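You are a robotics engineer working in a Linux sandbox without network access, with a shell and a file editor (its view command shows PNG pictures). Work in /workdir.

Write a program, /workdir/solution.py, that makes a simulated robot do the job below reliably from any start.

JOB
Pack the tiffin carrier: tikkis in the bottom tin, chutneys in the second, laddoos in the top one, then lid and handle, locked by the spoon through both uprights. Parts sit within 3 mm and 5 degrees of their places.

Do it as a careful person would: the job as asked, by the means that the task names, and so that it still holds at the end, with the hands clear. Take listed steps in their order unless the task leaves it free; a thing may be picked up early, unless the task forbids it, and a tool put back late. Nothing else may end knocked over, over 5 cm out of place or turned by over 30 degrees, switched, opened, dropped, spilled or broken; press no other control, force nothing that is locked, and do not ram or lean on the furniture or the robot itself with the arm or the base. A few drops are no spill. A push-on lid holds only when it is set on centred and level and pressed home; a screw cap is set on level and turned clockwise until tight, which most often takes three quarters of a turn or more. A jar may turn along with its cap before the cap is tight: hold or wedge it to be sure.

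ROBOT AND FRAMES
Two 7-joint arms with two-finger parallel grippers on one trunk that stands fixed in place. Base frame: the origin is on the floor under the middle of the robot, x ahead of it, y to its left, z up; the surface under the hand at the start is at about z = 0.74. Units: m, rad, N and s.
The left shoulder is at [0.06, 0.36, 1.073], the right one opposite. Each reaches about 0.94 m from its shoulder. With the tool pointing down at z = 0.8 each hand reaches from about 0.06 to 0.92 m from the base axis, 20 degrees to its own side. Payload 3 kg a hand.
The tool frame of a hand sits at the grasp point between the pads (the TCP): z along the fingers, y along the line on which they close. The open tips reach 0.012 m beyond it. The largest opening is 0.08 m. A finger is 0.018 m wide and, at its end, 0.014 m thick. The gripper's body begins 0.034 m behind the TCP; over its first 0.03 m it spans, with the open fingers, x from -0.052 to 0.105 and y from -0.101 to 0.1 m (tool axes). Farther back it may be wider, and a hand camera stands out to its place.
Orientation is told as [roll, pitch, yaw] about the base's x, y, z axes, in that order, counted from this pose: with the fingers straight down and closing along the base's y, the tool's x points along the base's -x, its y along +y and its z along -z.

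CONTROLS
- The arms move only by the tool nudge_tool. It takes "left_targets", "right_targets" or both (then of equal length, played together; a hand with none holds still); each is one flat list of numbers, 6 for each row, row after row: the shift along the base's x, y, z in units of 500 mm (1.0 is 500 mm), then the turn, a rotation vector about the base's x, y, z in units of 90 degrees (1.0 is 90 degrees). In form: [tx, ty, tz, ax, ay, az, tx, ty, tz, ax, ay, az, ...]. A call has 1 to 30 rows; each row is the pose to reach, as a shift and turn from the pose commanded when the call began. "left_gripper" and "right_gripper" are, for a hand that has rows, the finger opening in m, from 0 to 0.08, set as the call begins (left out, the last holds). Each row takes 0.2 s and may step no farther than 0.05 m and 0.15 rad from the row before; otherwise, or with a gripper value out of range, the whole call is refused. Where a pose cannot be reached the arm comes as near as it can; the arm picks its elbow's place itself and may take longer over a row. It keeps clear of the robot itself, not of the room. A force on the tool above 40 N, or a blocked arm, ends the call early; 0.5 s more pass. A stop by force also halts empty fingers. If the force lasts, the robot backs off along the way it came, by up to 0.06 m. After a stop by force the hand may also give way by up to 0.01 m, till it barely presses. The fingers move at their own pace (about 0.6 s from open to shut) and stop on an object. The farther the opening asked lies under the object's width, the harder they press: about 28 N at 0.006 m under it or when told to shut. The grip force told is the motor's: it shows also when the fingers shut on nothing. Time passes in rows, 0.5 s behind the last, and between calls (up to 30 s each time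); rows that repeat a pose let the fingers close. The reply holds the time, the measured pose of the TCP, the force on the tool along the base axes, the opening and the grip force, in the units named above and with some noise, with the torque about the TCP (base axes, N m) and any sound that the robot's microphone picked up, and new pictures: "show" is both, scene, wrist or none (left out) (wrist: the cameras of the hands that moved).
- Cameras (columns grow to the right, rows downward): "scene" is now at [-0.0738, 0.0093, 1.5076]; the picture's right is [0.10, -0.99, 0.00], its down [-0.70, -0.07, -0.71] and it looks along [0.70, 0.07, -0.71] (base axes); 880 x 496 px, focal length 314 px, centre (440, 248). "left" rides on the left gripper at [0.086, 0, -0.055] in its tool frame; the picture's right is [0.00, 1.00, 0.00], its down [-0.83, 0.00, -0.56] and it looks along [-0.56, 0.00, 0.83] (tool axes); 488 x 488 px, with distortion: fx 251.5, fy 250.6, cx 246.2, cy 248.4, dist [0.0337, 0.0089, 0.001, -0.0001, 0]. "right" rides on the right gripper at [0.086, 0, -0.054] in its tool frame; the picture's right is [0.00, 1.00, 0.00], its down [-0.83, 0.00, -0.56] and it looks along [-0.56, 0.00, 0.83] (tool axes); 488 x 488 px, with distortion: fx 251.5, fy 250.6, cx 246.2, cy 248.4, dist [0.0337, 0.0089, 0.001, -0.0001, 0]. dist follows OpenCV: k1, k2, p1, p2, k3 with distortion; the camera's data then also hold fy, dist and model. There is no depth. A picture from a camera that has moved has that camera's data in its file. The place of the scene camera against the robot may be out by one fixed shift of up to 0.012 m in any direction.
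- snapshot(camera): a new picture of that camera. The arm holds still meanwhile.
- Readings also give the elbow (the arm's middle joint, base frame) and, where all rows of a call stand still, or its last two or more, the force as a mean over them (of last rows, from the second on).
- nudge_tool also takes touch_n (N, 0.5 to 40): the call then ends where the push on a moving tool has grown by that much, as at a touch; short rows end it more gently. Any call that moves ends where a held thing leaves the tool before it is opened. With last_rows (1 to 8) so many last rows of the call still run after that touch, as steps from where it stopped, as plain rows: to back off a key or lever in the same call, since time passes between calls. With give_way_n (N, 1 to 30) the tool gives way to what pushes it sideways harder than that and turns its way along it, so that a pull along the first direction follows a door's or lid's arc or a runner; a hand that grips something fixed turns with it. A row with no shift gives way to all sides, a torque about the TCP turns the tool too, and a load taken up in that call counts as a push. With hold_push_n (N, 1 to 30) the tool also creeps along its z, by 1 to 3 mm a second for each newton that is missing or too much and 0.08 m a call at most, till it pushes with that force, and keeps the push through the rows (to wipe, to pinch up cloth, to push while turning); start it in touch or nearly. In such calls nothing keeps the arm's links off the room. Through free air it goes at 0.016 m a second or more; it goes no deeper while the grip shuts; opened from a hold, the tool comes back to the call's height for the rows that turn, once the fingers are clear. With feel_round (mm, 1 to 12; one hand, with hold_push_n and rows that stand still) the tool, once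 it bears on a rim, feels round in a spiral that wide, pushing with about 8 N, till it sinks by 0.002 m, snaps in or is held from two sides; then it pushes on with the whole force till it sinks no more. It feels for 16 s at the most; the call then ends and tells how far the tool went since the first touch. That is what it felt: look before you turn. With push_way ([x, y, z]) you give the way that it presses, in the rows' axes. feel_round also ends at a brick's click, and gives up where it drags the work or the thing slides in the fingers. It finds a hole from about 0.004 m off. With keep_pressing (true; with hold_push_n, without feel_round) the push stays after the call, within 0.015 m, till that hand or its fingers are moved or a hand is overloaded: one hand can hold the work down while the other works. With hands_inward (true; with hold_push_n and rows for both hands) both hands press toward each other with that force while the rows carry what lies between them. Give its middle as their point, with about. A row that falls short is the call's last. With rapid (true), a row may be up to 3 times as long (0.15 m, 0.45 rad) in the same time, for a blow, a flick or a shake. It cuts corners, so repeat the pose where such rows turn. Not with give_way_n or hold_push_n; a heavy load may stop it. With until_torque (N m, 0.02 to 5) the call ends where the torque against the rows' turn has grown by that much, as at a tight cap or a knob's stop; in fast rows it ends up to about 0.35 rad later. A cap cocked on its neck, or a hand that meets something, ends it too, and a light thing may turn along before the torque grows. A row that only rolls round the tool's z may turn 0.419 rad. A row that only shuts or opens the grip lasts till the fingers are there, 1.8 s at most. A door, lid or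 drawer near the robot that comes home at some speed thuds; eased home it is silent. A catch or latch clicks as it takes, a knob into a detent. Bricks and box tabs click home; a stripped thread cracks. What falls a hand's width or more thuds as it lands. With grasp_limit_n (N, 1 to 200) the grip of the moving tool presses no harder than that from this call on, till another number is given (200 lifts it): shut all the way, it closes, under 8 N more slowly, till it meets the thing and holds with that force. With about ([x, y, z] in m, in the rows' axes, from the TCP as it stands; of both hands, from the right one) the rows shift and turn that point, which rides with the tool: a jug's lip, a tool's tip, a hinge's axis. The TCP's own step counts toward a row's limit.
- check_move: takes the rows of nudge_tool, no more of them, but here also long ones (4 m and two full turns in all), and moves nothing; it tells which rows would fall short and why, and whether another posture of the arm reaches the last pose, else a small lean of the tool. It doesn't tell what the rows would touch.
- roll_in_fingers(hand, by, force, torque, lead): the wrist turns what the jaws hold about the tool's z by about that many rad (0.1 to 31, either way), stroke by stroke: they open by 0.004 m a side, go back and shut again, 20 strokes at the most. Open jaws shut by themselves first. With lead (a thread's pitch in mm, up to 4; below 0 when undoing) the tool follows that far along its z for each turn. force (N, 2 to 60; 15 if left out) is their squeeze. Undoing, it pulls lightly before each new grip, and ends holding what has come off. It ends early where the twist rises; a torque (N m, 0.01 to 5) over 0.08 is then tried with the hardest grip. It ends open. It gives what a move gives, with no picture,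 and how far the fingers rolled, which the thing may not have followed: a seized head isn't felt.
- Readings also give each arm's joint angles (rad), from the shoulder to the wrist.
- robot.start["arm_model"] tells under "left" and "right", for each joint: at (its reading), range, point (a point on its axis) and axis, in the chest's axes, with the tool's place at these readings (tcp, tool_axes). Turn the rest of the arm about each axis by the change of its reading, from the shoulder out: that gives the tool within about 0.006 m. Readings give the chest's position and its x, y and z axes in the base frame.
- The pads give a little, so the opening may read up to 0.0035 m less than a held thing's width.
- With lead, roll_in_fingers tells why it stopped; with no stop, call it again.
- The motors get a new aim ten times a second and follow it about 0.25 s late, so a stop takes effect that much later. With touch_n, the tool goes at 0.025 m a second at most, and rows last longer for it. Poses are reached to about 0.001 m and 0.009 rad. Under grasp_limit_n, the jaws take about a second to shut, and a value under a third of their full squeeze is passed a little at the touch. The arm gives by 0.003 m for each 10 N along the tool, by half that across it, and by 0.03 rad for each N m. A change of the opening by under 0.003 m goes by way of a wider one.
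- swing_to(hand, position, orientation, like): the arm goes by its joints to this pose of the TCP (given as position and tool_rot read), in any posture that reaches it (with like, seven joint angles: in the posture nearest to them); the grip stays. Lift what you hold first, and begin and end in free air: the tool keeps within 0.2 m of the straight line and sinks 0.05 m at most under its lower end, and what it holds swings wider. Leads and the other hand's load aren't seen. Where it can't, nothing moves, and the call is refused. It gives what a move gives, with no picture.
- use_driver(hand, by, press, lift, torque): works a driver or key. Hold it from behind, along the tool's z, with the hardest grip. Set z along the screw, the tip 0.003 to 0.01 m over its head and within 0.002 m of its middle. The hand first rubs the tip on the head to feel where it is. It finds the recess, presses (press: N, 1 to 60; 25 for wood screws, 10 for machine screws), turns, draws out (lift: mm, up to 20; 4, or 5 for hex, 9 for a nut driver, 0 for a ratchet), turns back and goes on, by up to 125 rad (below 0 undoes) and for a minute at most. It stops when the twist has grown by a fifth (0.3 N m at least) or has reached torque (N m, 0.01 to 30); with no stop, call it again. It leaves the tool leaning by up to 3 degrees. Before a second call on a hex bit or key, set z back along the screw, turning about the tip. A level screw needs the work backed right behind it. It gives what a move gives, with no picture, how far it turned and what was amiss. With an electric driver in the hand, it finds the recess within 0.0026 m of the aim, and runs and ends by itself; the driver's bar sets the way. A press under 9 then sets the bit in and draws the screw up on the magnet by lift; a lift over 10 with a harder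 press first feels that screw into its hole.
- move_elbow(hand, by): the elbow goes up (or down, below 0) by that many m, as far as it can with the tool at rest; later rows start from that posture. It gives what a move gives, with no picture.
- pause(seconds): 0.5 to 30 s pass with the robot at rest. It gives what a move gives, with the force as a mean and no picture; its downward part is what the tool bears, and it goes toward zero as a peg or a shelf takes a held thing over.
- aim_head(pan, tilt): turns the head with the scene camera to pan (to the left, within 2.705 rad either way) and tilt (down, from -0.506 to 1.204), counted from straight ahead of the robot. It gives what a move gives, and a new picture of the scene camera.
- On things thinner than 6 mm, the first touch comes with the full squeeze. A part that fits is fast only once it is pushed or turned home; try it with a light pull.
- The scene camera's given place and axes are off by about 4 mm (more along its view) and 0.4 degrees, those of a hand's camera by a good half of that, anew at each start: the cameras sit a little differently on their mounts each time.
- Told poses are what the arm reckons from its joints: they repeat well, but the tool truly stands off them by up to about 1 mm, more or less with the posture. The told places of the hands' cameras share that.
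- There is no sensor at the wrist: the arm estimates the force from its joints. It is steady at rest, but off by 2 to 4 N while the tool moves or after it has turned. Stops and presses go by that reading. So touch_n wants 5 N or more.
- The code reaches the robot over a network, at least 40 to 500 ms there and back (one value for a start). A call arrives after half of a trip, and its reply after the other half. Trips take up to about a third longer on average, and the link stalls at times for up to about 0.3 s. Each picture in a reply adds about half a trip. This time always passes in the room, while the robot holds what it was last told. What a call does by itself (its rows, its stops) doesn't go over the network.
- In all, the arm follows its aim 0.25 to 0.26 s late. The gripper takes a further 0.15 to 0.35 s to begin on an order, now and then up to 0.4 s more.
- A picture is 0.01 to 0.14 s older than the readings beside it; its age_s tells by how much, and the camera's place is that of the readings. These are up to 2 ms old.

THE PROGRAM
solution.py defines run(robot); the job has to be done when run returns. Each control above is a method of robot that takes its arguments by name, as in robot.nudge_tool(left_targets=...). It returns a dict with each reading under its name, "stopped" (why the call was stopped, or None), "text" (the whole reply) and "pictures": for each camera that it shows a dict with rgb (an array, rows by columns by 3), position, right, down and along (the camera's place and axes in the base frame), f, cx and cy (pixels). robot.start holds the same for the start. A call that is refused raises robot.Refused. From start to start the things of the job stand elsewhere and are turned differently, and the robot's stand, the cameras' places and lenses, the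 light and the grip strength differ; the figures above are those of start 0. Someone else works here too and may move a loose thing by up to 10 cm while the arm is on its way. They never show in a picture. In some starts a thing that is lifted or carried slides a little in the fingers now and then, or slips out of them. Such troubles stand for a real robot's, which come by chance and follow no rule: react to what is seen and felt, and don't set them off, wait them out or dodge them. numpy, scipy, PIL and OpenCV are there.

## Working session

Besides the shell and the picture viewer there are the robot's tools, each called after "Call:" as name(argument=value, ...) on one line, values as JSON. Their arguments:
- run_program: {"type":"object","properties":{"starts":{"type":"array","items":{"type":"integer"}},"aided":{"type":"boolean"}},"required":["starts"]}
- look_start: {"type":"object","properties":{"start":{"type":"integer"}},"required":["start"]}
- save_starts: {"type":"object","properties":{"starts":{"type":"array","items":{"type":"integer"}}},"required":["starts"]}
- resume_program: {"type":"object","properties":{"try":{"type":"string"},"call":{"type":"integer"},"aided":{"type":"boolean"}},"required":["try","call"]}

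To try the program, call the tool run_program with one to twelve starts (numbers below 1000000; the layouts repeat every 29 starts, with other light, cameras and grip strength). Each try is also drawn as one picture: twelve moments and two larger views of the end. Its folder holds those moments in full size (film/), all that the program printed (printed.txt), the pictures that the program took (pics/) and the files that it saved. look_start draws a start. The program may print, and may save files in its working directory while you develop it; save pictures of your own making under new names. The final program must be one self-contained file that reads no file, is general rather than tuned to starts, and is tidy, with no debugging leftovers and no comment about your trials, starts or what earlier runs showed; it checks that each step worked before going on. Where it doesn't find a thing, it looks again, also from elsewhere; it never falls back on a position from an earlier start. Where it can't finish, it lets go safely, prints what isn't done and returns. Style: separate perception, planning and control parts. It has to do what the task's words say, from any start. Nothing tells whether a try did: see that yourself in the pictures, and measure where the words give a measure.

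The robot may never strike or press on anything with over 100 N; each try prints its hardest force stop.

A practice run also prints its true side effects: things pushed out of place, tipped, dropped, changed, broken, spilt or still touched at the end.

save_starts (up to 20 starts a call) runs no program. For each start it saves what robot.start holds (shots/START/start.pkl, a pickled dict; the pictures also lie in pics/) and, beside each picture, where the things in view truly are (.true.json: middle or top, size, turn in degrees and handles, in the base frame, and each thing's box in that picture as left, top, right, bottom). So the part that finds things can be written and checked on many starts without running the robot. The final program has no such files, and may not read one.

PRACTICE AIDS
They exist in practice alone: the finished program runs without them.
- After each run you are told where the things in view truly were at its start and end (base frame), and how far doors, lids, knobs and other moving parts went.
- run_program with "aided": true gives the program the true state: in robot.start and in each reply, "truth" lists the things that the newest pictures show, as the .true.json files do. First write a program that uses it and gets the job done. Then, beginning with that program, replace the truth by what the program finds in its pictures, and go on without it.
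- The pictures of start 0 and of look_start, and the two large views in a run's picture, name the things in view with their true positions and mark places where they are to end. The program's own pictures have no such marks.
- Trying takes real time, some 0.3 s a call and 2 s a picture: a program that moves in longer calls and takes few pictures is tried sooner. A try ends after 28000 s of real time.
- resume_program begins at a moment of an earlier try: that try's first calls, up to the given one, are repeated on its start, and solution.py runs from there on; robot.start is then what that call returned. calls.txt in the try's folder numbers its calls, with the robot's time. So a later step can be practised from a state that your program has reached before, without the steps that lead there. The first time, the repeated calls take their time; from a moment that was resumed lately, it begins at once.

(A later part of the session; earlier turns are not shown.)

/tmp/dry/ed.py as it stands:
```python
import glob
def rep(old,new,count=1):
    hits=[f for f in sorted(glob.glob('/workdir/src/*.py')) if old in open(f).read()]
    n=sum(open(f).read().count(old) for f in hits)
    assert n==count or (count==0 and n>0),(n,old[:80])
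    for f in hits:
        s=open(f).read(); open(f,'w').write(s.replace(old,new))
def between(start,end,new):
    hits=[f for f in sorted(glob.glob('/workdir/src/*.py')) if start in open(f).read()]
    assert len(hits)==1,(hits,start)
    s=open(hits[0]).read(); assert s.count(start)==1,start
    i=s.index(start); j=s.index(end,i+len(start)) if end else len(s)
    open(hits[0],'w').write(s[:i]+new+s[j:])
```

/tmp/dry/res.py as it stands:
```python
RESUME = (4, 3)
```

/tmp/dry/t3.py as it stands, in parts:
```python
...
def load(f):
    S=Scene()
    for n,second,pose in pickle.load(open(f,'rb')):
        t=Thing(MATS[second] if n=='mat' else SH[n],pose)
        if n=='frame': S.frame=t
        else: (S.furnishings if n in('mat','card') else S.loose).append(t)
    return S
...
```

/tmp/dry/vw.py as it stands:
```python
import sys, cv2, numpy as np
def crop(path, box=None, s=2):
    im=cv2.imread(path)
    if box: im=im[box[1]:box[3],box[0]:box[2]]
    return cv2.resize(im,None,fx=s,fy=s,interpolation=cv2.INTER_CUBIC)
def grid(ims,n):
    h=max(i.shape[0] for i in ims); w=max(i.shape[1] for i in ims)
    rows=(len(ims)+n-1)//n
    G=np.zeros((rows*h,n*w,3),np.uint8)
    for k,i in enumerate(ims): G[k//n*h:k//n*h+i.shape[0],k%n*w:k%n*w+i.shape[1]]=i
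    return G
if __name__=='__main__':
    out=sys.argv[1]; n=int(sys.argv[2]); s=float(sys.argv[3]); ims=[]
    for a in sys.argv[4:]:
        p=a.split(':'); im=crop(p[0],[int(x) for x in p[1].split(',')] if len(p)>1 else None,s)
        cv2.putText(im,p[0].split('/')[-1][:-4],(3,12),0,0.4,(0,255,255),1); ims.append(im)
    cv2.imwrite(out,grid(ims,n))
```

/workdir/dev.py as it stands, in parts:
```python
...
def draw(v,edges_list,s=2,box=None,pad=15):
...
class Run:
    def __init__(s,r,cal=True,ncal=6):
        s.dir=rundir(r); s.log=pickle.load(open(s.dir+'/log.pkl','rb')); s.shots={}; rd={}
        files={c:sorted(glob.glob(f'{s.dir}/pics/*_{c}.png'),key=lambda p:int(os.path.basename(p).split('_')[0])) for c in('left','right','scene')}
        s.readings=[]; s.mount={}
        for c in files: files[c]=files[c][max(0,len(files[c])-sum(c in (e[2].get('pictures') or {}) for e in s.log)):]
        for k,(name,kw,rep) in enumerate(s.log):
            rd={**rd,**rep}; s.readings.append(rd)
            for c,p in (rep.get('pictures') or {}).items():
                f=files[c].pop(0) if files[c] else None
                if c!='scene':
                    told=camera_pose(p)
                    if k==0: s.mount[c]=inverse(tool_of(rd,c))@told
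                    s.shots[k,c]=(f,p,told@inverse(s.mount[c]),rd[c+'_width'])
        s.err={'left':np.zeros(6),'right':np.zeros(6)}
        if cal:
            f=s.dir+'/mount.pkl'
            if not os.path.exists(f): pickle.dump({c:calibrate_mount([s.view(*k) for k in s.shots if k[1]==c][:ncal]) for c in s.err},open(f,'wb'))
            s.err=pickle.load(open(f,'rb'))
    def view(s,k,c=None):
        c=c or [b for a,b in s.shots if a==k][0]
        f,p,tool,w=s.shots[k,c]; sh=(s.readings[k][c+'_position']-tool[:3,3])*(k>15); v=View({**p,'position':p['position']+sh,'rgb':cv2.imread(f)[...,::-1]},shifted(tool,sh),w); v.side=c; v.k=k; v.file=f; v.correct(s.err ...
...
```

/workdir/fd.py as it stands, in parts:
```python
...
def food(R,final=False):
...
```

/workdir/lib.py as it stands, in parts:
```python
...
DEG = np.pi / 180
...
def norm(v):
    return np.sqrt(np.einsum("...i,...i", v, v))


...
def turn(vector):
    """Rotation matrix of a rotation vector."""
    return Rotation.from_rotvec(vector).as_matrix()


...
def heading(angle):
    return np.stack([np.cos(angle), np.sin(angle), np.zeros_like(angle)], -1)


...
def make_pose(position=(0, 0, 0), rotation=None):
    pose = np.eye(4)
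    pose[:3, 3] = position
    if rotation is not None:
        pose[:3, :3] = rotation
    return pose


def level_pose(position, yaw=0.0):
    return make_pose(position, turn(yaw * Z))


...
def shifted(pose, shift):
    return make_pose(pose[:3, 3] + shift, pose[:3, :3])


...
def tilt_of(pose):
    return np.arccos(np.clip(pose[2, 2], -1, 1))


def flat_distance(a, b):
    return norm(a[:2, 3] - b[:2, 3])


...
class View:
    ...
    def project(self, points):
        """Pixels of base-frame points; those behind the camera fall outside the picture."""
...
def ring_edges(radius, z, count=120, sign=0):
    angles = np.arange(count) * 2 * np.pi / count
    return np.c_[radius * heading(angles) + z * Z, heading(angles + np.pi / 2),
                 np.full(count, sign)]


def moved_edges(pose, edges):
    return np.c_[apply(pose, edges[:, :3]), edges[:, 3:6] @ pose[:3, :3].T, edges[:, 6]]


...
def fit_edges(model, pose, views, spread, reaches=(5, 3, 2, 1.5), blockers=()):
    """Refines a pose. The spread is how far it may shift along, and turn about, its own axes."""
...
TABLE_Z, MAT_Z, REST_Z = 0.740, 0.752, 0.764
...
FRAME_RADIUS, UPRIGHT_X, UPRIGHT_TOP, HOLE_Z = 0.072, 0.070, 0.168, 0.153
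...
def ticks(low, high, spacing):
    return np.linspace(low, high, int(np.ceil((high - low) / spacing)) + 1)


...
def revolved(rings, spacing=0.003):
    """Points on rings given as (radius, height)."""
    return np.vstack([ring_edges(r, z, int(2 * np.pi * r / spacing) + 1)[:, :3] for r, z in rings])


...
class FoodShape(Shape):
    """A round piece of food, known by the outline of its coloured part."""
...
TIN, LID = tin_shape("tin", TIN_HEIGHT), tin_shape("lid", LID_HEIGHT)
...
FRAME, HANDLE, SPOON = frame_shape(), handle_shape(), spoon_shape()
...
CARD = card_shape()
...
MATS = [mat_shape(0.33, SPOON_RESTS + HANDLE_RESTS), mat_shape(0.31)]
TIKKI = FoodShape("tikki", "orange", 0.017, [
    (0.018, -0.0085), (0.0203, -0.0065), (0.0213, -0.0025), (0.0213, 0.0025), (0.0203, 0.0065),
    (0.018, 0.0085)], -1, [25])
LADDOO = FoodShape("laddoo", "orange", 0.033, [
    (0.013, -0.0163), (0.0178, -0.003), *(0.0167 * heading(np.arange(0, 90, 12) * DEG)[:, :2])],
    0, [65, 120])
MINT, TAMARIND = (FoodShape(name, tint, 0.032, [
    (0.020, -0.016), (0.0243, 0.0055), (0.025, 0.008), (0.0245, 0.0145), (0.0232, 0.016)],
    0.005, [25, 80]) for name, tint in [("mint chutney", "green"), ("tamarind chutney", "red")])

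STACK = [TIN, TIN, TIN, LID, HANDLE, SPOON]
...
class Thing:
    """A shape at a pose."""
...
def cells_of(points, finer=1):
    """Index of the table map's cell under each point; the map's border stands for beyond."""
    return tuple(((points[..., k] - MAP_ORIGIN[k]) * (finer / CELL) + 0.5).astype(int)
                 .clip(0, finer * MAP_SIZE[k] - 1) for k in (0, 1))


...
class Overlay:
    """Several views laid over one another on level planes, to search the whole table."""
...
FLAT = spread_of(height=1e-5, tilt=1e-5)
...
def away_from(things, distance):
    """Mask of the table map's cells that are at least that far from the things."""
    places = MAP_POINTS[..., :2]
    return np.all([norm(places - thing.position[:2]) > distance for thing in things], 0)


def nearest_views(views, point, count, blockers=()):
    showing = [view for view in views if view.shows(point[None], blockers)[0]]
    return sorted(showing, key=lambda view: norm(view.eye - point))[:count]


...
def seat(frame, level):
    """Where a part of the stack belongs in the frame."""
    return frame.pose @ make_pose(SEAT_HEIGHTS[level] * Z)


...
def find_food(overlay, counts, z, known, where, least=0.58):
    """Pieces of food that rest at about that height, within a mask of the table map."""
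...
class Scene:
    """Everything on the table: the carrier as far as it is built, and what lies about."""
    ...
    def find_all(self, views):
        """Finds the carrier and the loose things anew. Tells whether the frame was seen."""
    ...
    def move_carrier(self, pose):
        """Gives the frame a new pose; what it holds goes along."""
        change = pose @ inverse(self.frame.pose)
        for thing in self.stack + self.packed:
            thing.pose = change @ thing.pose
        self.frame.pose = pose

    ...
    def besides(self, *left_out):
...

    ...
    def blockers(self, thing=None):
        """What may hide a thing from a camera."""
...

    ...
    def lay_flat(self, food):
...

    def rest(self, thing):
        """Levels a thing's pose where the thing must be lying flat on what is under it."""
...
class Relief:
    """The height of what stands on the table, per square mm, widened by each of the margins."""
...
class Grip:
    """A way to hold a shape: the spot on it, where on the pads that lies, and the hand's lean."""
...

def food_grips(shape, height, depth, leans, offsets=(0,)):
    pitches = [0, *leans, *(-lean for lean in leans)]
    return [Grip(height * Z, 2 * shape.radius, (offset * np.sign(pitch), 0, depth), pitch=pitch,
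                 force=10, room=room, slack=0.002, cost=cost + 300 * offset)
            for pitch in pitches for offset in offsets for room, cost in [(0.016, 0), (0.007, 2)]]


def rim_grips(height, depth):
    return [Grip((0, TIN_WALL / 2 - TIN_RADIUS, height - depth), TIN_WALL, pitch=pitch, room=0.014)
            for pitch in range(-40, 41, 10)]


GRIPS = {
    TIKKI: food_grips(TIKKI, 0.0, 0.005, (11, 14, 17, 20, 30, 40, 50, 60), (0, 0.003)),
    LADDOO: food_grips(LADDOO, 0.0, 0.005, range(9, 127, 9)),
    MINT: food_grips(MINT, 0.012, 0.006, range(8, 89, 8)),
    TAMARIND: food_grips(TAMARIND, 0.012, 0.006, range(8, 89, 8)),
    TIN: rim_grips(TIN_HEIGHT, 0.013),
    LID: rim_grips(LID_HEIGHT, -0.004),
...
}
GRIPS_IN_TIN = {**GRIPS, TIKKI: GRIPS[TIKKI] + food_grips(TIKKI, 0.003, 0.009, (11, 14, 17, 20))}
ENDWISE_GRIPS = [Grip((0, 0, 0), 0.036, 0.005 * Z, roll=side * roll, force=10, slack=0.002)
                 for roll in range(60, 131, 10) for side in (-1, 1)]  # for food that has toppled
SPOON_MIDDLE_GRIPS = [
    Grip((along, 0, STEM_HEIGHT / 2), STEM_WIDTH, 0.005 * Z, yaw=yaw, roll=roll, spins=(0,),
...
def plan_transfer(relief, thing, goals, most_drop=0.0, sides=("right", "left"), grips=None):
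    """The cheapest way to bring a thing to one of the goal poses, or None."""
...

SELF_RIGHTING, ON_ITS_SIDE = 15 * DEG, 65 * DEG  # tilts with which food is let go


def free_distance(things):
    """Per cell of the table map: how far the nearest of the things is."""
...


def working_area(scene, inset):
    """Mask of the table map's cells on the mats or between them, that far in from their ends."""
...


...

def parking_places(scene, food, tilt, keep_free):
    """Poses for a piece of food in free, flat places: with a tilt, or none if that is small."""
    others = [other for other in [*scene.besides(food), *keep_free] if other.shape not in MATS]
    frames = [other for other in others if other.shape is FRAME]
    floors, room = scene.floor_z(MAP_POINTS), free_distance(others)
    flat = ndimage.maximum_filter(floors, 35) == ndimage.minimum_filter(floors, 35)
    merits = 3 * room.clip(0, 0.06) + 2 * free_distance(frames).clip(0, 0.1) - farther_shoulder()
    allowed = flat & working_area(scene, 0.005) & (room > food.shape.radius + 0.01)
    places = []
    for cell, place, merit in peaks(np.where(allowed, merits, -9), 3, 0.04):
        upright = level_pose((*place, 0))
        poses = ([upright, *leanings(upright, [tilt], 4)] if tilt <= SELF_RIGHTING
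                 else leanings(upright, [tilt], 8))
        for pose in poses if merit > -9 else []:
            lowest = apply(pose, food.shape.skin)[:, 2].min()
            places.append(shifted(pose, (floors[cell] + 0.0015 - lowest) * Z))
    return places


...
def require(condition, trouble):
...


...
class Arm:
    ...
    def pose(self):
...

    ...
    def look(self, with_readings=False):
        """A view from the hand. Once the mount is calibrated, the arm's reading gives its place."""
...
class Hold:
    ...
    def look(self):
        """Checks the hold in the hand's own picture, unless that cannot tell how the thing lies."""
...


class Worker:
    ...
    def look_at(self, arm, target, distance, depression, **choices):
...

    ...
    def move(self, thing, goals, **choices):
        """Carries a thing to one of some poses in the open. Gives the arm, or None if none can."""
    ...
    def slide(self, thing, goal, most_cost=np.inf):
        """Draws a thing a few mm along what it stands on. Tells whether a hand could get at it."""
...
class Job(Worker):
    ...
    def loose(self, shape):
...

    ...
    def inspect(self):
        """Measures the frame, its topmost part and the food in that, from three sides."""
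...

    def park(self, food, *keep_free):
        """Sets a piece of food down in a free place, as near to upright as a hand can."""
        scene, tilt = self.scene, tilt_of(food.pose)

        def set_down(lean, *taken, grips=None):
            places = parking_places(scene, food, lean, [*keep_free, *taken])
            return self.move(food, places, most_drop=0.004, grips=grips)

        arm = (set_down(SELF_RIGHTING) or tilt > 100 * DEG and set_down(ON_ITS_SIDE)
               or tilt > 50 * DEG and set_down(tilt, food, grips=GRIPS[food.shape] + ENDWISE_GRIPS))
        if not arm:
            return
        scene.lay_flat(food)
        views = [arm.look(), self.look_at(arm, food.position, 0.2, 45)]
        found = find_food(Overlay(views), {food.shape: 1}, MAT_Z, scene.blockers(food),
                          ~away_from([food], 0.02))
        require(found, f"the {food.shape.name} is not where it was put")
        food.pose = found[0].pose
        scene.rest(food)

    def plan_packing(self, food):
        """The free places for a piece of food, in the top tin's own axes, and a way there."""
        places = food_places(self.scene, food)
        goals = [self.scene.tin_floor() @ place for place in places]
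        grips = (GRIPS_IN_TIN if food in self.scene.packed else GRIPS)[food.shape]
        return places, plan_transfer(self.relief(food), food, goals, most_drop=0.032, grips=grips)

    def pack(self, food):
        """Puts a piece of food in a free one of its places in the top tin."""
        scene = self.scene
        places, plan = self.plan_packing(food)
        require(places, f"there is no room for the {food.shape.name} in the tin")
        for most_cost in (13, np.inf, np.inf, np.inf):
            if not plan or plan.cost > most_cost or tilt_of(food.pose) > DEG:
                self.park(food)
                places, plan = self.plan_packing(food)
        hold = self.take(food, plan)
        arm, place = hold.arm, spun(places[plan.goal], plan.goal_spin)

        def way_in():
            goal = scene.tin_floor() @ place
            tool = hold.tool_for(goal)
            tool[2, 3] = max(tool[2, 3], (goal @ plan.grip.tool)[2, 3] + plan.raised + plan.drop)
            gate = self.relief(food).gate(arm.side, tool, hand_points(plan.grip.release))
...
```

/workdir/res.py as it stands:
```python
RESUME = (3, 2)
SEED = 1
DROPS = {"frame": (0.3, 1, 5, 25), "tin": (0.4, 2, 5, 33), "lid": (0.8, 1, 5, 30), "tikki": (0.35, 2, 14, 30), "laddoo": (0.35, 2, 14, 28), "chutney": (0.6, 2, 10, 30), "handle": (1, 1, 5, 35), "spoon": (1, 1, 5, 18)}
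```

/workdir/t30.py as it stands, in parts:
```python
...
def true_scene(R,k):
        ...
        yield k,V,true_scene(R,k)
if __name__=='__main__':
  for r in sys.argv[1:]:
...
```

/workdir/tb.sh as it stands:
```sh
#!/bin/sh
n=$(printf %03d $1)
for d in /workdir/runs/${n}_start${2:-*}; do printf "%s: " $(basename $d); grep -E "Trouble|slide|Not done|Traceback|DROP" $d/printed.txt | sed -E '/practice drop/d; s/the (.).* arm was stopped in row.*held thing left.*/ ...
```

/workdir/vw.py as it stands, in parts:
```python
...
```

Call:
run_program(starts=[26,27,28,29,31,32], aided=true)

```text
start 26: the program ran to its end; ended at 1223 s after 496 calls; force stops 0; side effects: none; picture: runs/029_start26/film.png
truly, at the start (base frame, m): tiffin frame middle [0.746, 0.111, 0.824], turned -93.0 degrees; tiffin tin middle [0.633, 0.308, 0.776], turned -90.0 degrees; tiffin tin middle [0.651, 0.558, 0.774], turned -179.0 degrees; tiffin tin middle [0.798, 0.308, 0.776], turned -90.0 degrees; shallow tiffin lid middle [0.841, 0.486, 0.761], turned 169.0 degrees; fried tikki middle [0.586, 0.044, 0.748], turned 3.0 degrees; laddoo middle [0.63, -0.067, 0.768], turned 84.0 degrees; fried tikki middle [0.565, -0.118, 0.76], turned 62.0 degrees; laddoo middle [0.663, -0.13, 0.768], turned -90.0 degrees; fried tikki middle [0.536, -0.203, 0.755], turned 68.0 degrees; laddoo middle [0.65, -0.183, 0.768], turned 15.0 degrees; fried tikki middle [0.564, -0.298, 0.76], turned -116.0 degrees; laddoo middle [0.632, -0.301, 0.768], turned -158.0 degrees; mint chutney middle [0.743, -0.04, 0.768], turned -90.0 degrees; tamarind chutney middle [0.854, -0.017, 0.768], turned -57.0 degrees; carrying handle middle [0.744, -0.213, 0.787], turned -90.0 degrees
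truly, at the end (base frame, m): tiffin frame middle [0.61, 0.084, 0.824], turned -89.0 degrees; tiffin tin middle [0.633, 0.307, 0.776], turned -90.0 degrees; tiffin tin middle [0.651, 0.558, 0.774], turned -179.0 degrees; tiffin tin middle [0.61, 0.083, 0.767], turned -158.0 degrees; shallow tiffin lid middle [0.841, 0.486, 0.761], turned 169.0 degrees; fried tikki middle [0.634, 0.109, 0.754], turned 17.0 degrees; laddoo middle [0.63, -0.067, 0.768], turned 84.0 degrees; fried tikki middle [0.587, 0.059, 0.754], turned 77.0 degrees; laddoo middle [0.663, -0.13, 0.768], turned -90.0 degrees; fried tikki middle [0.635, 0.059, 0.754], turned 29.0 degrees; laddoo middle [0.65, -0.183, 0.768], turned 15.0 degrees; fried tikki middle [0.609, -0.009, 0.76], turned -105.0 degrees; laddoo middle [0.632, -0.301, 0.768], turned -158.0 degrees; mint chutney middle [0.743, -0.04, 0.768], turned -90.0 degrees; tamarind chutney middle [0.854, -0.017, 0.768], turned -57.0 degrees; carrying handle middle [0.744, -0.213, 0.787], turned -90.0 degrees
] packed [('tikki', [-24.0, -25.0, 8.5], 0), ('tikki', [-23.6, 23.2, 8.5], 0), ('tikki', [25.8, -24.0, 8.5], 0)]
[494] Trouble: no hand can bring the tikki to its place
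[496] Not done; not in place: tikki, mint chutney, tamarind chutney, laddoo, laddoo, laddoo, laddoo, tin, tin, lid, handle, spoon

start 27: the program ran to its end; ended at 1112 s after 490 calls; force stops 0; side effects: none; picture: runs/029_start27/film.png
truly, at the start (base frame, m): tiffin frame middle [0.834, 0.054, 0.824], turned 76.0 degrees; tiffin tin middle [0.626, 0.27, 0.776], turned -95.0 degrees; tiffin tin middle [0.636, 0.498, 0.776], turned 80.0 degrees; tiffin tin middle [0.79, 0.255, 0.776], turned -95.0 degrees; shallow tiffin lid middle [0.839, 0.443, 0.761], turned -35.0 degrees; fried tikki middle [0.554, -0.028, 0.748], turned 109.0 degrees; laddoo middle [0.675, 0.019, 0.758], turned -20.0 degrees; fried tikki middle [0.593, -0.178, 0.76], turned -42.0 degrees; laddoo middle [0.666, -0.181, 0.768], turned -92.0 degrees; fried tikki middle [0.558, -0.267, 0.76], turned -144.0 degrees; laddoo middle [0.663, -0.257, 0.768], turned -92.0 degrees; fried tikki middle [0.555, -0.357, 0.76], turned 135.0 degrees; laddoo middle [0.66, -0.333, 0.768], turned -92.0 degrees; mint chutney middle [0.748, -0.094, 0.768], turned -92.0 degrees; tamarind chutney middle [0.83, -0.097, 0.768], turned -92.0 degrees; carrying handle middle [0.745, -0.267, 0.787], turned -92.0 degrees
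truly, at the end (base frame, m): tiffin frame middle [0.598, 0.094, 0.824], turned 90.0 degrees; tiffin tin middle [0.626, 0.27, 0.776], turned -95.0 degrees; tiffin tin middle [0.599, 0.094, 0.767], turned -5.0 degrees; tiffin tin middle [0.598, 0.095, 0.809], turned -162.0 degrees; shallow tiffin lid middle [0.839, 0.443, 0.761], turned -35.0 degrees; laddoo middle [0.595, -0.099, 0.768], turned -163.0 degrees; laddoo middle [0.666, -0.181, 0.768], turned -92.0 degrees; laddoo middle [0.663, -0.257, 0.768], turned -92.0 degrees; laddoo middle [0.66, -0.333, 0.768], turned -92.0 degrees; mint chutney middle [0.598, 0.124, 0.804], turned 19.0 degrees; tamarind chutney middle [0.65, 0.01, 0.756], turned -162.0 degrees; carrying handle middle [0.745, -0.267, 0.787], turned -92.0 degrees; locking spoon middle [0.82, -0.268, 0.763], turned -92.0 degrees; food board middle [0.711, -0.22, 0.752], turned -92.0 degrees; tin board middle [0.716, 0.345, 0.746], turned -95.0 degrees
  9.1] 0.5 404
[489] follow mint chutney [ -0.7  -0.6  -0.    0.   -0.  -11.9] 0.84 114
[489] packed [('mint chutney', [29.6, -0.7, 16.0], 0)]
[489] Trouble: a tamarind chutney is not to be seen
[490] Not done; not in place: tamarind chutney, laddoo, laddoo, laddoo, laddoo, tin, lid, handle, spoon

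start 28: the program ran to its end; ended at 1660 s after 856 calls; force stops 0; side effects: none; picture: runs/029_start28/film.png
truly, at the start (base frame, m): tiffin frame middle [0.604, 0.128, 0.824], turned -104.0 degrees; tiffin tin middle [0.638, 0.318, 0.776], turned -91.0 degrees; tiffin tin middle [0.643, 0.553, 0.776], turned 84.0 degrees; tiffin tin middle [0.803, 0.314, 0.776], turned -91.0 degrees; shallow tiffin lid middle [0.85, 0.486, 0.761], turned -106.0 degrees; fried tikki middle [0.614, -0.021, 0.76], turned -59.0 degrees; laddoo middle [0.693, -0.008, 0.768], turned -12.0 degrees; fried tikki middle [0.584, -0.136, 0.76], turned -59.0 degrees; laddoo middle [0.683, -0.125, 0.768], turned -89.0 degrees; fried tikki middle [0.612, -0.203, 0.76], turned 11.0 degrees; laddoo middle [0.685, -0.201, 0.768], turned -89.0 degrees; fried tikki middle [0.594, -0.283, 0.76], turned 165.0 degrees; laddoo middle [0.686, -0.277, 0.768], turned -89.0 degrees; mint chutney middle [0.776, -0.01, 0.768], turned 1.0 degrees; tamarind chutney middle [0.873, -0.039, 0.768], turned -172.0 degrees; carrying handle middle [0.767, -0.207, 0.787], turned -89.0 degrees
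truly, at the end (base frame, m): tiffin frame middle [0.604, 0.129, 0.824], turned -104.0 degrees; tiffin tin middle [0.604, 0.127, 0.851], turned -18.0 degrees; tiffin tin middle [0.604, 0.128, 0.767], turned -20.0 degrees; tiffin tin middle [0.604, 0.127, 0.809], turned 112.0 degrees; shallow tiffin lid middle [0.603, 0.128, 0.878], turned -148.0 degrees; carrying handle middle [0.576, 0.136, 0.91], turned -105.0 degrees; locking spoon middle [0.842, -0.205, 0.763], turned -89.0 degrees; food board middle [0.731, -0.163, 0.752], turned -89.0 degrees
0.721, 0.396, 0.74], 0), ('mat', [0.729, -0.164, 0.74], 0), ('card', [0.953, 0.079, 0.74], 0)]
[855] follow lid [-0.2 -0.6  0.1  1.9  1.4  0.9] 0.59 913
[855] follow frame [ 0.6  0.6 -0.3 -0.9  0.1  4.2] 0.42 381
[855] Trouble: a handle is not to be seen
[856] Not done; not in place: handle, spoon

start 29: the program ran to its end; ended at 660 s after 295 calls; force stops 0; side effects: none; picture: runs/029_start29/film.png
truly, at the start (base frame, m): tiffin frame middle [0.842, 0.015, 0.824], turned -8.0 degrees; tiffin tin middle [0.632, 0.208, 0.776], turned -90.0 degrees; tiffin tin middle [0.624, 0.426, 0.776], turned 149.0 degrees; tiffin tin middle [0.797, 0.208, 0.776], turned -90.0 degrees; shallow tiffin lid middle [0.838, 0.402, 0.761], turned 169.0 degrees; fried tikki middle [0.585, -0.031, 0.748], turned 8.0 degrees; laddoo middle [0.645, -0.052, 0.756], turned 9.0 degrees; fried tikki middle [0.589, -0.213, 0.76], turned -132.0 degrees; laddoo middle [0.66, -0.252, 0.768], turned -83.0 degrees; fried tikki middle [0.596, -0.337, 0.76], turned 17.0 degrees; laddoo middle [0.669, -0.328, 0.768], turned -83.0 degrees; fried tikki middle [0.605, -0.412, 0.76], turned 67.0 degrees; laddoo middle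 [0.667, -0.386, 0.768], turned 32.0 degrees; mint chutney middle [0.757, -0.131, 0.768], turned -138.0 degrees; tamarind chutney middle [0.844, -0.157, 0.768], turned -77.0 degrees; carrying handle middle [0.751, -0.325, 0.787], turned -83.0 degrees
truly, at the end (base frame, m): tiffin frame middle [0.611, 0.044, 0.824], turned -90.0 degrees; tiffin tin middle [0.632, 0.207, 0.776], turned -90.0 degrees; tiffin tin middle [0.701, 0.308, 0.8], turned 103.0 degrees; tiffin tin middle [0.797, 0.207, 0.776], turned -90.0 degrees; shallow tiffin lid middle [0.838, 0.402, 0.761], turned 169.0 degrees; fried tikki middle [0.658, -0.166, 0.76], turned 10.0 degrees; laddoo middle [0.645, -0.052, 0.756], turned 9.0 degrees; fried tikki middle [0.589, -0.213, 0.76], turned -132.0 degrees; laddoo middle [0.66, -0.252, 0.768], turned -83.0 degrees; fried tikki middle [0.596, -0.337, 0.76], turned 17.0 degrees; laddoo middle [0.669, -0.328, 0.768], turned -83.0 degrees; fried tikki middle [0.605, -0.412, 0.76], turned 67.0 degrees; laddoo middle [0.667, -0.386, 0.768], turned 32.0 degrees; mint chutney middle [0.757, -0.131, 0.768], turned -138.0 degrees; tamarind chutney middle [0.844, -0.157, 0.768], turned -77.0 degrees; carrying handle middle [0.751, -0.325, 0.787], turned -83.0 degrees
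 row 2 (left hand): the force on the tool changed by as much [ 0.4 -0.9  1. ]
[294] Trouble: the fingers met something on their way to the tin
[295] Not done; not in place: tikki, tikki, tikki, tikki, mint chutney, tamarind chutney, laddoo, laddoo, laddoo, laddoo, tin, tin, tin, lid, handle, spoon

start 31: the program ran to its end; ended at 1216 s after 602 calls; force stops 0; side effects: none; picture: runs/029_start31/film.png
truly, at the start (base frame, m): tiffin frame middle [0.801, 0.116, 0.824], turned -7.0 degrees; tiffin tin middle [0.678, 0.321, 0.776], turned -92.0 degrees; tiffin tin middle [0.662, 0.578, 0.774], turned -20.0 degrees; tiffin tin middle [0.861, 0.309, 0.776], turned -141.0 degrees; shallow tiffin lid middle [0.88, 0.506, 0.761], turned -69.0 degrees; fried tikki middle [0.662, 0.016, 0.757], turned 101.0 degrees; laddoo middle [0.709, -0.066, 0.768], turned -14.0 degrees; fried tikki middle [0.653, -0.13, 0.76], turned 165.0 degrees; laddoo middle [0.718, -0.121, 0.768], turned -92.0 degrees; fried tikki middle [0.643, -0.195, 0.76], turned 8.0 degrees; laddoo middle [0.716, -0.197, 0.768], turned -92.0 degrees; fried tikki middle [0.585, -0.292, 0.754], turned -124.0 degrees; laddoo middle [0.706, -0.252, 0.768], turned -9.0 degrees; mint chutney middle [0.8, -0.034, 0.768], turned -92.0 degrees; tamarind chutney middle [0.881, -0.036, 0.768], turned -92.0 degrees; carrying handle middle [0.797, -0.207, 0.787], turned -92.0 degrees
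truly, at the end (base frame, m): tiffin frame middle [0.651, 0.151, 0.824], turned 94.0 degrees; tiffin tin middle [0.651, 0.151, 0.809], turned 128.0 degrees; tiffin tin middle [0.651, 0.151, 0.767], turned -111.0 degrees; tiffin tin middle [0.861, 0.309, 0.776], turned -141.0 degrees; shallow tiffin lid middle [0.88, 0.506, 0.761], turned -69.0 degrees; laddoo middle [0.709, -0.066, 0.768], turned -14.0 degrees; laddoo middle [0.718, -0.121, 0.768], turned -92.0 degrees; laddoo middle [0.716, -0.197, 0.768], turned -92.0 degrees; laddoo middle [0.706, -0.252, 0.768], turned -9.0 degrees; mint chutney middle [0.648, 0.18, 0.804], turned 21.0 degrees; tamarind chutney middle [0.648, -0.026, 0.768], turned 38.0 degrees; carrying handle middle [0.797, -0.207, 0.787], turned -92.0 degrees; locking spoon middle [0.872, -0.208, 0.763], turned -92.0 degrees; food board middle [0.764, -0.161, 0.752], turned -92.0 degrees
 -9. ] 0.52 410
[601] follow mint chutney [  2.1   1.6  -0.    0.    0.  -30.8] 0.85 113
[601] packed [('mint chutney', [29.8, 0.3, 16.0], 0)]
[601] Trouble: a tamarind chutney is not to be seen
[602] Not done; not in place: tamarind chutney, laddoo, laddoo, laddoo, laddoo, tin, lid, handle, spoon

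start 32: the program ran to its end; ended at 1079 s after 459 calls; force stops 0; side effects: none; picture: runs/029_start32/film.png
truly, at the start (base frame, m): tiffin frame middle [0.716, 0.119, 0.824], turned -74.0 degrees; tiffin tin middle [0.64, 0.307, 0.776], turned -85.0 degrees; tiffin tin middle [0.6, 0.506, 0.776], turned -42.0 degrees; tiffin tin middle [0.804, 0.321, 0.776], turned -85.0 degrees; shallow tiffin lid middle [0.843, 0.524, 0.761], turned -124.0 degrees; fried tikki middle [0.592, -0.016, 0.76], turned -42.0 degrees; laddoo middle [0.668, -0.046, 0.768], turned -90.0 degrees; fried tikki middle [0.535, -0.105, 0.748], turned -146.0 degrees; laddoo middle [0.668, -0.122, 0.768], turned -90.0 degrees; fried tikki middle [0.606, -0.162, 0.76], turned 16.0 degrees; laddoo middle [0.668, -0.198, 0.768], turned -90.0 degrees; fried tikki middle [0.548, -0.268, 0.756], turned -28.0 degrees; laddoo middle [0.673, -0.255, 0.768], turned -104.0 degrees; mint chutney middle [0.762, -0.058, 0.768], turned 178.0 degrees; tamarind chutney middle [0.86, -0.001, 0.768], turned 137.0 degrees; carrying handle middle [0.75, -0.205, 0.787], turned -90.0 degrees
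truly, at the end (base frame, m): tiffin frame middle [0.61, 0.122, 0.824], turned -83.0 degrees; tiffin tin middle [0.64, 0.307, 0.776], turned -85.0 degrees; tiffin tin middle [0.61, 0.122, 0.767], turned -122.0 degrees; tiffin tin middle [0.804, 0.321, 0.776], turned -85.0 degrees; shallow tiffin lid middle [0.843, 0.524, 0.761], turned -124.0 degrees; fried tikki middle [0.63, 0.149, 0.754], turned -18.0 degrees; laddoo middle [0.668, -0.046, 0.768], turned -90.0 degrees; fried tikki middle [0.633, 0.101, 0.754], turned 167.0 degrees; laddoo middle [0.668, -0.122, 0.768], turned -90.0 degrees; fried tikki middle [0.622, 0.022, 0.755], turned 99.0 degrees; laddoo middle [0.668, -0.198, 0.768], turned -90.0 degrees; fried tikki middle [0.583, 0.142, 0.754], turned 141.0 degrees; laddoo middle [0.673, -0.255, 0.768], turned -104.0 degrees; mint chutney middle [0.762, -0.058, 0.768], turned 178.0 degrees; tamarind chutney middle [0.86, -0.001, 0.768], turned 137.0 degrees; carrying handle middle [0.75, -0.205, 0.787], turned -90.0 degrees
7] packed [('tikki', [23.4, 24.0, 8.5], 0), ('tikki', [-22.8, -20.0, 8.5], 0), ('tikki', [24.3, -23.6, 8.5], 0)]
[457] Trouble: no hand can bring the tikki to its place
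[459] Not done; not in place: tikki, mint chutney, tamarind chutney, laddoo, laddoo, laddoo, laddoo, tin, tin, lid, handle, spoon
```

```bash
cd /workdir; ./tb.sh 29 | sed -E 's/(\|\[[0-9]+\] ([^|]*))(\|\[[0-9]+\] \2)+/\1 (rep)/g'; cat > dr.py <<'E'
"""drops: how they landed"""
from dev import *
import re,sys
for d in sorted(glob.glob(f'runs/{int(sys.argv[1]):03d}_*')):
    txt=open(d+'/printed.txt').read(); log=pickle.load(open(d+'/log.pkl','rb')); o=[]
    for k,name,p in re.findall(r'\[(\d+)\] DROP (\w+) \[(.*)\]',txt):
        k=int(k); p=np.array(p.split(),float)
        old=[t['centre'] for e in log[:k] for t in e[2].get('truth') or [] if name in t['name'].split()]
        T=[t for e in log[k+3:k+22] for t in e[2].get('truth') or [] if name in t['name'].split() and 'board' not in t['name']]
        t=min(T,key=lambda t:norm((t['centre']-p)[:2])+0.1*(min([norm(np.subtract(c,t['centre'])) for c in old],default=1)<0.002),default=None)
        o.append(f"{k} {name} z{p[2]:.2f}"+(f" > {t['centre']} t{t['tilt']}" if t else ''))
    print(d[5:],' | '.join(o))
E
python3 dr.py 29
```

```text
029_start26: [21] the tikki is not in the fingers|[87] DROP tin [0.54 0.07 0.89]|[135] DROP tikki [ 0.60 -0.04 0.93]|[174] DROP tikki [ 0.59 -0.05 0.88]|[289] a tikki is not to be seen|[314] no hand can bring the tikki to its place (rep)|[496] Not done; not in place: tikki, mint, tamarind chutney, laddoo, laddoo, laddoo, laddoo, tin, tin, lid, ha|
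029_start27: [115] slip r|[152] slip r|[279] DROP [0.66 0.01 0.94]|[307] a tamarind is not to be seen (rep)|[490] Not done; not in place: tamarind, laddoo, laddoo, laddoo, laddoo, tin, lid, handle, spoon|
029_start28: [65] the tikki is not where it was|[151] DROP tin [0.64 0.12 0.96]|[184] the tin is not in the fingers|[257] DROP [0.61 0.14 0.95]|[309] DROP [ 0.60 -0.02 0.88]|[367] DROP tin [0.63 0.16 0.95]|[395] a tin is not to be seen|[438] slide tin [ 2.8 -0.9 -44.9]|[447] a tin is not to be seen|[584] DROP lid [0.64 0.16 0.94 ]|[646] DROP handle [0.57 0.13 0.96 ]|[673] a handle is not to be seen (rep)|[856] Not done; not in place: handle, spoon|
029_start29: [58] DROP tin [0.63 0.24 0.87]|[90] the fingers met something on their way to the tin (rep)|[295] Not done; not in place: tikki, tikki, tikki, tikki, mint, tamarind chutney, laddoo, laddoo, laddoo, ladd|
029_start31: [88] DROP tikki [0.66 0.16 0.86]|[124] DROP tikki [0.66 0.14 0.93 ]|[160] the fingers met something on their way to the tikki|[297] DROP tin [0.61 0.29 0.87]|[376] DROP [ 0.64 -0.10 0.79]|[414] DROP [0.65 0.03 0.95]|[419] Trouble while making safe: the right arm fell 0.02 m short|[455] a tamarind is not to be seen (rep)|[602] Not done; not in place: tamarind, laddoo, laddoo, laddoo, laddoo, tin, lid, handle, spoon|
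029_start32: [99] DROP tikki [ 0.62 -0.00 0.93 ]|[139] DROP tikki [0.62 0.09 0.84]|[186] the fingers met something on their way to the tikki|[251] no hand can bring the tikki to its place (rep)|[459] Not done; not in place: tikki, mint, tamarind chutney, laddoo, laddoo, laddoo, laddoo, tin, tin, lid, ha|
029_start26 87 tin z0.89 > [0.606, 0.084, 0.767] t0 | 135 tikki z0.94 > [0.609, -0.009, 0.76] t0 | 174 tikki z0.88 > [0.592, -0.043, 0.768] t28
029_start27 279 chutney z0.94 > [0.65, 0.01, 0.756] t180
029_start28 151 tin z0.96 > [0.717, 0.126, 0.791] t30 | 257 chutney z0.96 > [0.609, 0.16, 0.804] t0 | 309 chutney z0.88 > [0.607, -0.007, 0.768] t0 | 367 tin z0.96 > [0.718, 0.134, 0.804] t54 | 584 lid z0.95 > [0.729, 0.177, 0.752] t3 | 646 handle z0.96 > [0.576, 0.136, 0.91] t0
029_start29 58 tin z0.88 > [0.682, 0.295, 0.806] t34
029_start31 88 tikki z0.86 > [0.667, 0.164, 0.754] t0 | 124 tikki z0.93 > [0.667, 0.146, 0.754] t0 | 297 tin z0.87 > [0.682, 0.317, 0.776] t0 | 376 chutney z0.79 > [0.645, -0.105, 0.768] t0 | 414 chutney z0.96 > [0.648, -0.026, 0.768] t180
029_start32 99 tikki z0.94 > [0.622, 0.022, 0.755] t21 | 139 tikki z0.85 > [0.627, 0.096, 0.754] t0
```

```bash
cd /workdir && cat > cr.py <<'E'
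"""cr.py half size RUN a b x,y,z [RUN a b x,y,z ...]: crops round a point"""
from dev import *
import sys
h,s=float(sys.argv[1]),int(sys.argv[2]); A=sys.argv[3:]; rows=[]; n=1200//s
for r,a,b,p in zip(A[::4],A[1::4],A[2::4],A[3::4]):
    R=Run(r); P=np.array(p.split(','),float); ims=[]
    for v in nearest_views([R.view(*q) for q in R.shots if int(a)<=q[0]<=int(b)],P,n):
        u=v.project(P[None])[0]; w=int(2*h*251/((P-v.eye)@v.pose[:3,2])); im=cv2.getRectSubPix(v.rgb,(w,w),tuple(u))[::-1,::-1,::-1]
        im=cv2.resize(im,(s,s),interpolation=cv2.INTER_CUBIC); cv2.putText(im,str(v.k),(2,12),0,0.4,(0,255,255)); ims.append(im)
    rows.append(np.hstack((ims+[np.zeros((s,s,3),np.uint8)]*n)[:n]))
cv2.imwrite('v/a.png',np.vstack(rows))
E
python3 cr.py 0.05 170 29/27 281 300 0.65,0.01,0.756 29/31 420 448 0.648,-0.026,0.768 29/31 1 16 0.8,-0.034,0.768
```

```text
(no output)
```

View /workdir/v/a.png

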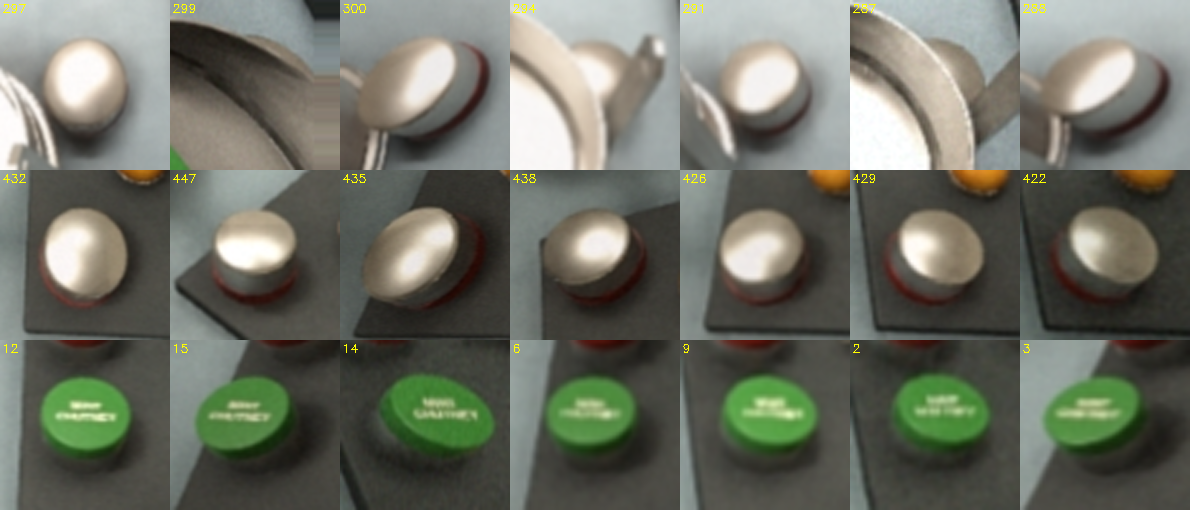

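```bash
cd /workdir && cat > t46.py <<'E'
from t30 import *
if not os.path.exists('sc26.pkl'):
    R=Run('29/26'); V=[R.view(*s) for s in R.shots if 290<s[0]<=308][:10]
    S=true_scene(R,308); S.find_all(V)
    pickle.dump([(t.shape.name,MATS.index(t.shape) if t.shape in MATS else 0,t.pose) for t in S.things],open('sc26.pkl','wb'))
def load(f):
    N={s.name:s for s in [TIN,LID,FRAME,HANDLE,SPOON,CARD,TIKKI,LADDOO,MINT,TAMARIND]}
    T=[Thing(MATS[i] if n=='mat' else N[n],p) for n,i,p in pickle.load(open(f,'rb'))]
    S=Scene(); S.frame=T[0]; S.furnishings=T[-3:]; S.loose=[t for t in T[1:-3] if flat_distance(t.pose,T[0].pose)>0.11]; return S
if __name__=='__main__':
  S=load('sc26.pkl')
  def tight(shape,h): return food_grips(shape,h,0.008,range(21,40,3),(0,0.003,0.006))
  for shape,level,h in [(TIKKI,1,0.002),(MINT,2,0.012),(LADDOO,3,0)]:
    S.stack=[Thing(TIN,seat(S.frame,k)) for k in range(level)]
    for name,G in [('std',GRIPS[shape]),('tight',tight(shape,h))]:
      for gap in (0.001,0.008):
        o=[]
        for b in range(-180,1,15):
            f=Thing(shape,level_pose(S.frame.position+(0.0705+shape.radius+gap)*heading(b*DEG))); S.lay_flat(f); 
            t=time.time(); pl=plan_transfer(Relief(S.besides(f)),f,[f.pose],0.004,grips=G); o.append(f"{pl.cost:4.0f}" if pl else '   -')
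        print(shape.name[:4],name[:3],gap,*o,round(time.time()-t,1),flush=True)
E
python3 t46.py
```

```text
tikk std 0.001    1    1    3    -    -    9    -   14    -    -    3    2    2 0.3
tikk std 0.008    0    0    1    8    -    4   15    4    -    -    3    2    2 0.2
tikk tig 0.001    0    0    1   10    -    4    6    6    -   11    4    1    1 0.2
tikk tig 0.008    0    0    0    5    -    2    3    4    -    8    4    1    1 0.2
mint std 0.001    1    1    1    1    1    3    4    4    2    0    1    1    1 0.2
mint std 0.008    0    0    0    1    1    2    3    2    1    0    1    1    1 0.2
mint tig 0.001    1    1    1    1    1    2    3    3    2    1    2    3    2 0.2
mint tig 0.008    0    0    0    1    1    2    2    2    1    0    1    1    1 0.2
ladd std 0.001   10   12   13    -    -    -    -    -    -    -    -    -    - 0.3
ladd std 0.008    6    7    7    -    -    3    -    -    -    -    -    -   16 0.3
ladd tig 0.001    4    5    5   15    -    -   10    -    -    -    -    -   15 0.6
ladd tig 0.008    2    3    3    5    -    3    4    4    -   15   19   11    7 0.8
```

```bash
cd /workdir && python3 - <<'E'
from ed import *
between('    def park(self, food','    def plan_packing','''    def park(self, food, *keep_free):
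        """Sets a piece of food down in a free place, as upright as it can. Tells whether it did."""
        scene, tilt = self.scene, tilt_of(food.pose)
        leans = [SELF_RIGHTING] + [lean for lean in HALF_WAY_UP if lean < tilt - 35 * DEG]
        choices = [(lean, keep_free) for lean in leans] + [(tilt, [food, *keep_free])] * int(tilt > DEG)
        for lean, taken in choices:
            if arm := self.move(food, parking_places(scene, food, lean, taken), most_drop=0.004,
                                grips=GRIPS[food.shape] + RESCUE_GRIPS[food.shape]):
                break
        else:
            return False
        if food in scene.packed:
            scene.packed.remove(food)
            scene.loose.append(food)
        scene.lay_flat(food)
        views = [arm.look(), self.look_at(arm, food.position, 0.2, 45)]
        found = find_food(Overlay(views), {food.shape: 1}, MAT_Z, scene.blockers(food),
                          ~away_from([food], 0.02))
        require(found, f"the {food.shape.name} is not where it was put")
        food.pose = found[0].pose
        scene.rest(food)
        return True

    def draw_carrier(self, shift):
        """Draws the carrier over the table by the rim of its top tin."""
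        scene, tin = self.scene, self.scene.stack[-1]
        before = tin.pose
        require(self.slide(tin, shifted(before, shift)), "no hand can get at the carrier")
        tin.pose = before
        scene.move_carrier(shifted(scene.frame.pose, shift))
        self.inspect()

    def bring_out(self, food):
        """Parks a piece of food; if the carrier hems it in, that is drawn aside meanwhile."""
        if not self.park(food) and 0.07 < flat_distance(food.pose, self.scene.frame.pose) < 0.14:
            shift = side_step(self.scene, food)
            self.draw_carrier(shift)
            self.park(food, Thing(FRAME, shifted(self.scene.frame.pose, -shift)))
            self.draw_carrier(-shift)

''')
rep('''                self.park(food)
                places, plan''','''                (self.park if plan else self.bring_out)(food)
                places, plan''')
rep('''SELF_RIGHTING, ON_ITS_SIDE = 15 * DEG, 65 * DEG  # tilts with which food is let go
''','''SELF_RIGHTING = 15 * DEG  # food that is let go with this tilt falls upright
HALF_WAY_UP = 65 * DEG, 105 * DEG  # food that lies head down is turned to such a tilt first
''')
rep('''def parking_places(''','''def side_step(scene, thing):
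    """A shift, over free table, that takes the carrier away from a thing."""
    room = free_distance(scene.loose + scene.furnishings)
    shifts = revolved([(r, 0) for r in ticks(0, 0.08, 0.01)], 0.01)
    ways = scene.frame.position + np.multiply.outer(np.linspace(0, 1, 9), shifts)
    free = room[cells_of(ways)].min(0) > min(room[cells_of(ways[0, 0])], FRAME_RADIUS + 0.004) - 0.002
    merits = norm((ways[-1] - thing.position)[:, :2]).clip(0, 0.145) - 0.3 * norm(shifts)
    return shifts[np.argmax(merits * (free & working_area(scene, 0.01)[cells_of(ways[-1])]))]


def parking_places(''')
between('GRIPS_IN_TIN = {','SPOON_MIDDLE_GRIPS = [','''ENDWISE_GRIPS = [Grip((0, 0, 0), 0.036, 0.005 * Z, roll=side * roll, force=10, slack=0.004)
                 for roll in range(60, 131, 10) for side in (-1, 1)]
RESCUE_GRIPS = {  # for food that lies deep in a tin, in a tight place or toppled
    TIKKI: food_grips(TIKKI, 0.003, 0.009, range(11, 33, 3), cost=2),
    LADDOO: food_grips(LADDOO, 0.0, 0.007, range(18, 154, 9), cost=2) + ENDWISE_GRIPS,
    **dict.fromkeys(CHUTNEYS, food_grips(MINT, 0.003, 0.006, range(72, 177, 8), cost=2) + ENDWISE_GRIPS),
}
''')
between('def food_grips(','def rim_grips','''def food_grips(shape, height, depth, leans, offsets=(0,), cost=0):
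    return [Grip(height * Z, 2 * shape.radius, (offset * np.sign(pitch), 0, depth), pitch=pitch,
                 force=10, room=room, slack=0.002, cost=cost + 2 * (room < 0.01) + 300 * offset)
            for pitch in dict.fromkeys([*leans, *(-lean for lean in leans)])
            for offset in offsets for room in (0.016, 0.007)]


''')
between('    TIKKI: food_grips(TIKKI, 0.0, 0.005','    TIN: rim_grips','''    TIKKI: food_grips(TIKKI, 0.0, 0.005, (0, 11, 14, 17, 20, 30, 40, 50, 60), (0, 0.003)),
    LADDOO: food_grips(LADDOO, 0.0, 0.005, range(0, 64, 9)),
    **dict.fromkeys(CHUTNEYS, food_grips(MINT, 0.012, 0.006, range(0, 73, 8))),
''')
rep('''        grips = (GRIPS_IN_TIN if food in self.scene.packed else GRIPS)[food.shape]
''','''        grips = GRIPS[food.shape] + RESCUE_GRIPS[food.shape] * (food in self.scene.packed)
''')
rep("MINT, TAMARIND = (FoodShape(name, tint, 0.032, [","CHUTNEYS = MINT, TAMARIND = [FoodShape(name, tint, 0.032, [")
rep('''("tamarind chutney", "red")])
''','''("tamarind chutney", "red")]]
''')
rep("TIKKI: food_grips(TIKKI, 0.003, 0.009, range(11, 33, 3), cost=2)","TIKKI: food_grips(TIKKI, 0.003, 0.009, [0, *range(11, 33, 3)], cost=2)")
E
./build.sh rec.py res.py
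cat > t47.py <<'E'
from t30 import *
ims=[]
for r,a,b,P in [('29/27',281,300,(0.65,0.01,0.756)),('29/31',420,436,(0.648,-0.026,0.768))]:
    R=Run(r); V=[R.view(*s) for s in R.shots if a<=s[0]<=b]; S=true_scene(R,b); pose=make_pose(P,turn(np.pi*X)); W=nearest_views(V,np.array(P),6)
    for rad in (0.02,0.0205,0.021,0.0215,0.022,0.0225):
        f=fit_edges(lambda eye: ring_edges(rad,-0.016,40),pose,W,FLAT,blockers=S.things); print(r,rad,f.pose[:3,3],round(f.support,2))
    e=np.vstack([ring_edges(0.021,-0.016,30),ring_edges(0.025,0.008,30),ring_edges(0.0245,0.0145,30)])
    ims+=[cv2.resize(draw(v,[moved_edges(f.pose,e)],6,'auto',5),(250,250)) for v in W[:4]]
cv2.imwrite('v/a.png',np.vstack([np.hstack(ims[:4]),np.hstack(ims[4:])]))
E
python3 t47.py
```

```text
29/27 0.02 [0.6509 0.0098 0.756 ] 0.45
29/27 0.0205 [0.6494 0.0098 0.756 ] 0.56
29/27 0.021 [0.6496 0.0096 0.756 ] 0.66
29/27 0.0215 [0.6497 0.0094 0.756 ] 0.68
29/27 0.022 [0.6499 0.0092 0.756 ] 0.64
29/27 0.0225 [0.6488 0.0086 0.756 ] 0.57
29/31 0.02 [ 0.6459 -0.0278  0.768 ] 0.4
29/31 0.0205 [ 0.6467 -0.0273  0.768 ] 0.46
29/31 0.021 [ 0.6467 -0.0264  0.768 ] 0.55
29/31 0.0215 [ 0.6471 -0.0261  0.768 ] 0.65
29/31 0.022 [ 0.6471 -0.0257  0.768 ] 0.72
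29/31 0.0225 [ 0.6472 -0.0253  0.768 ] 0.73
```

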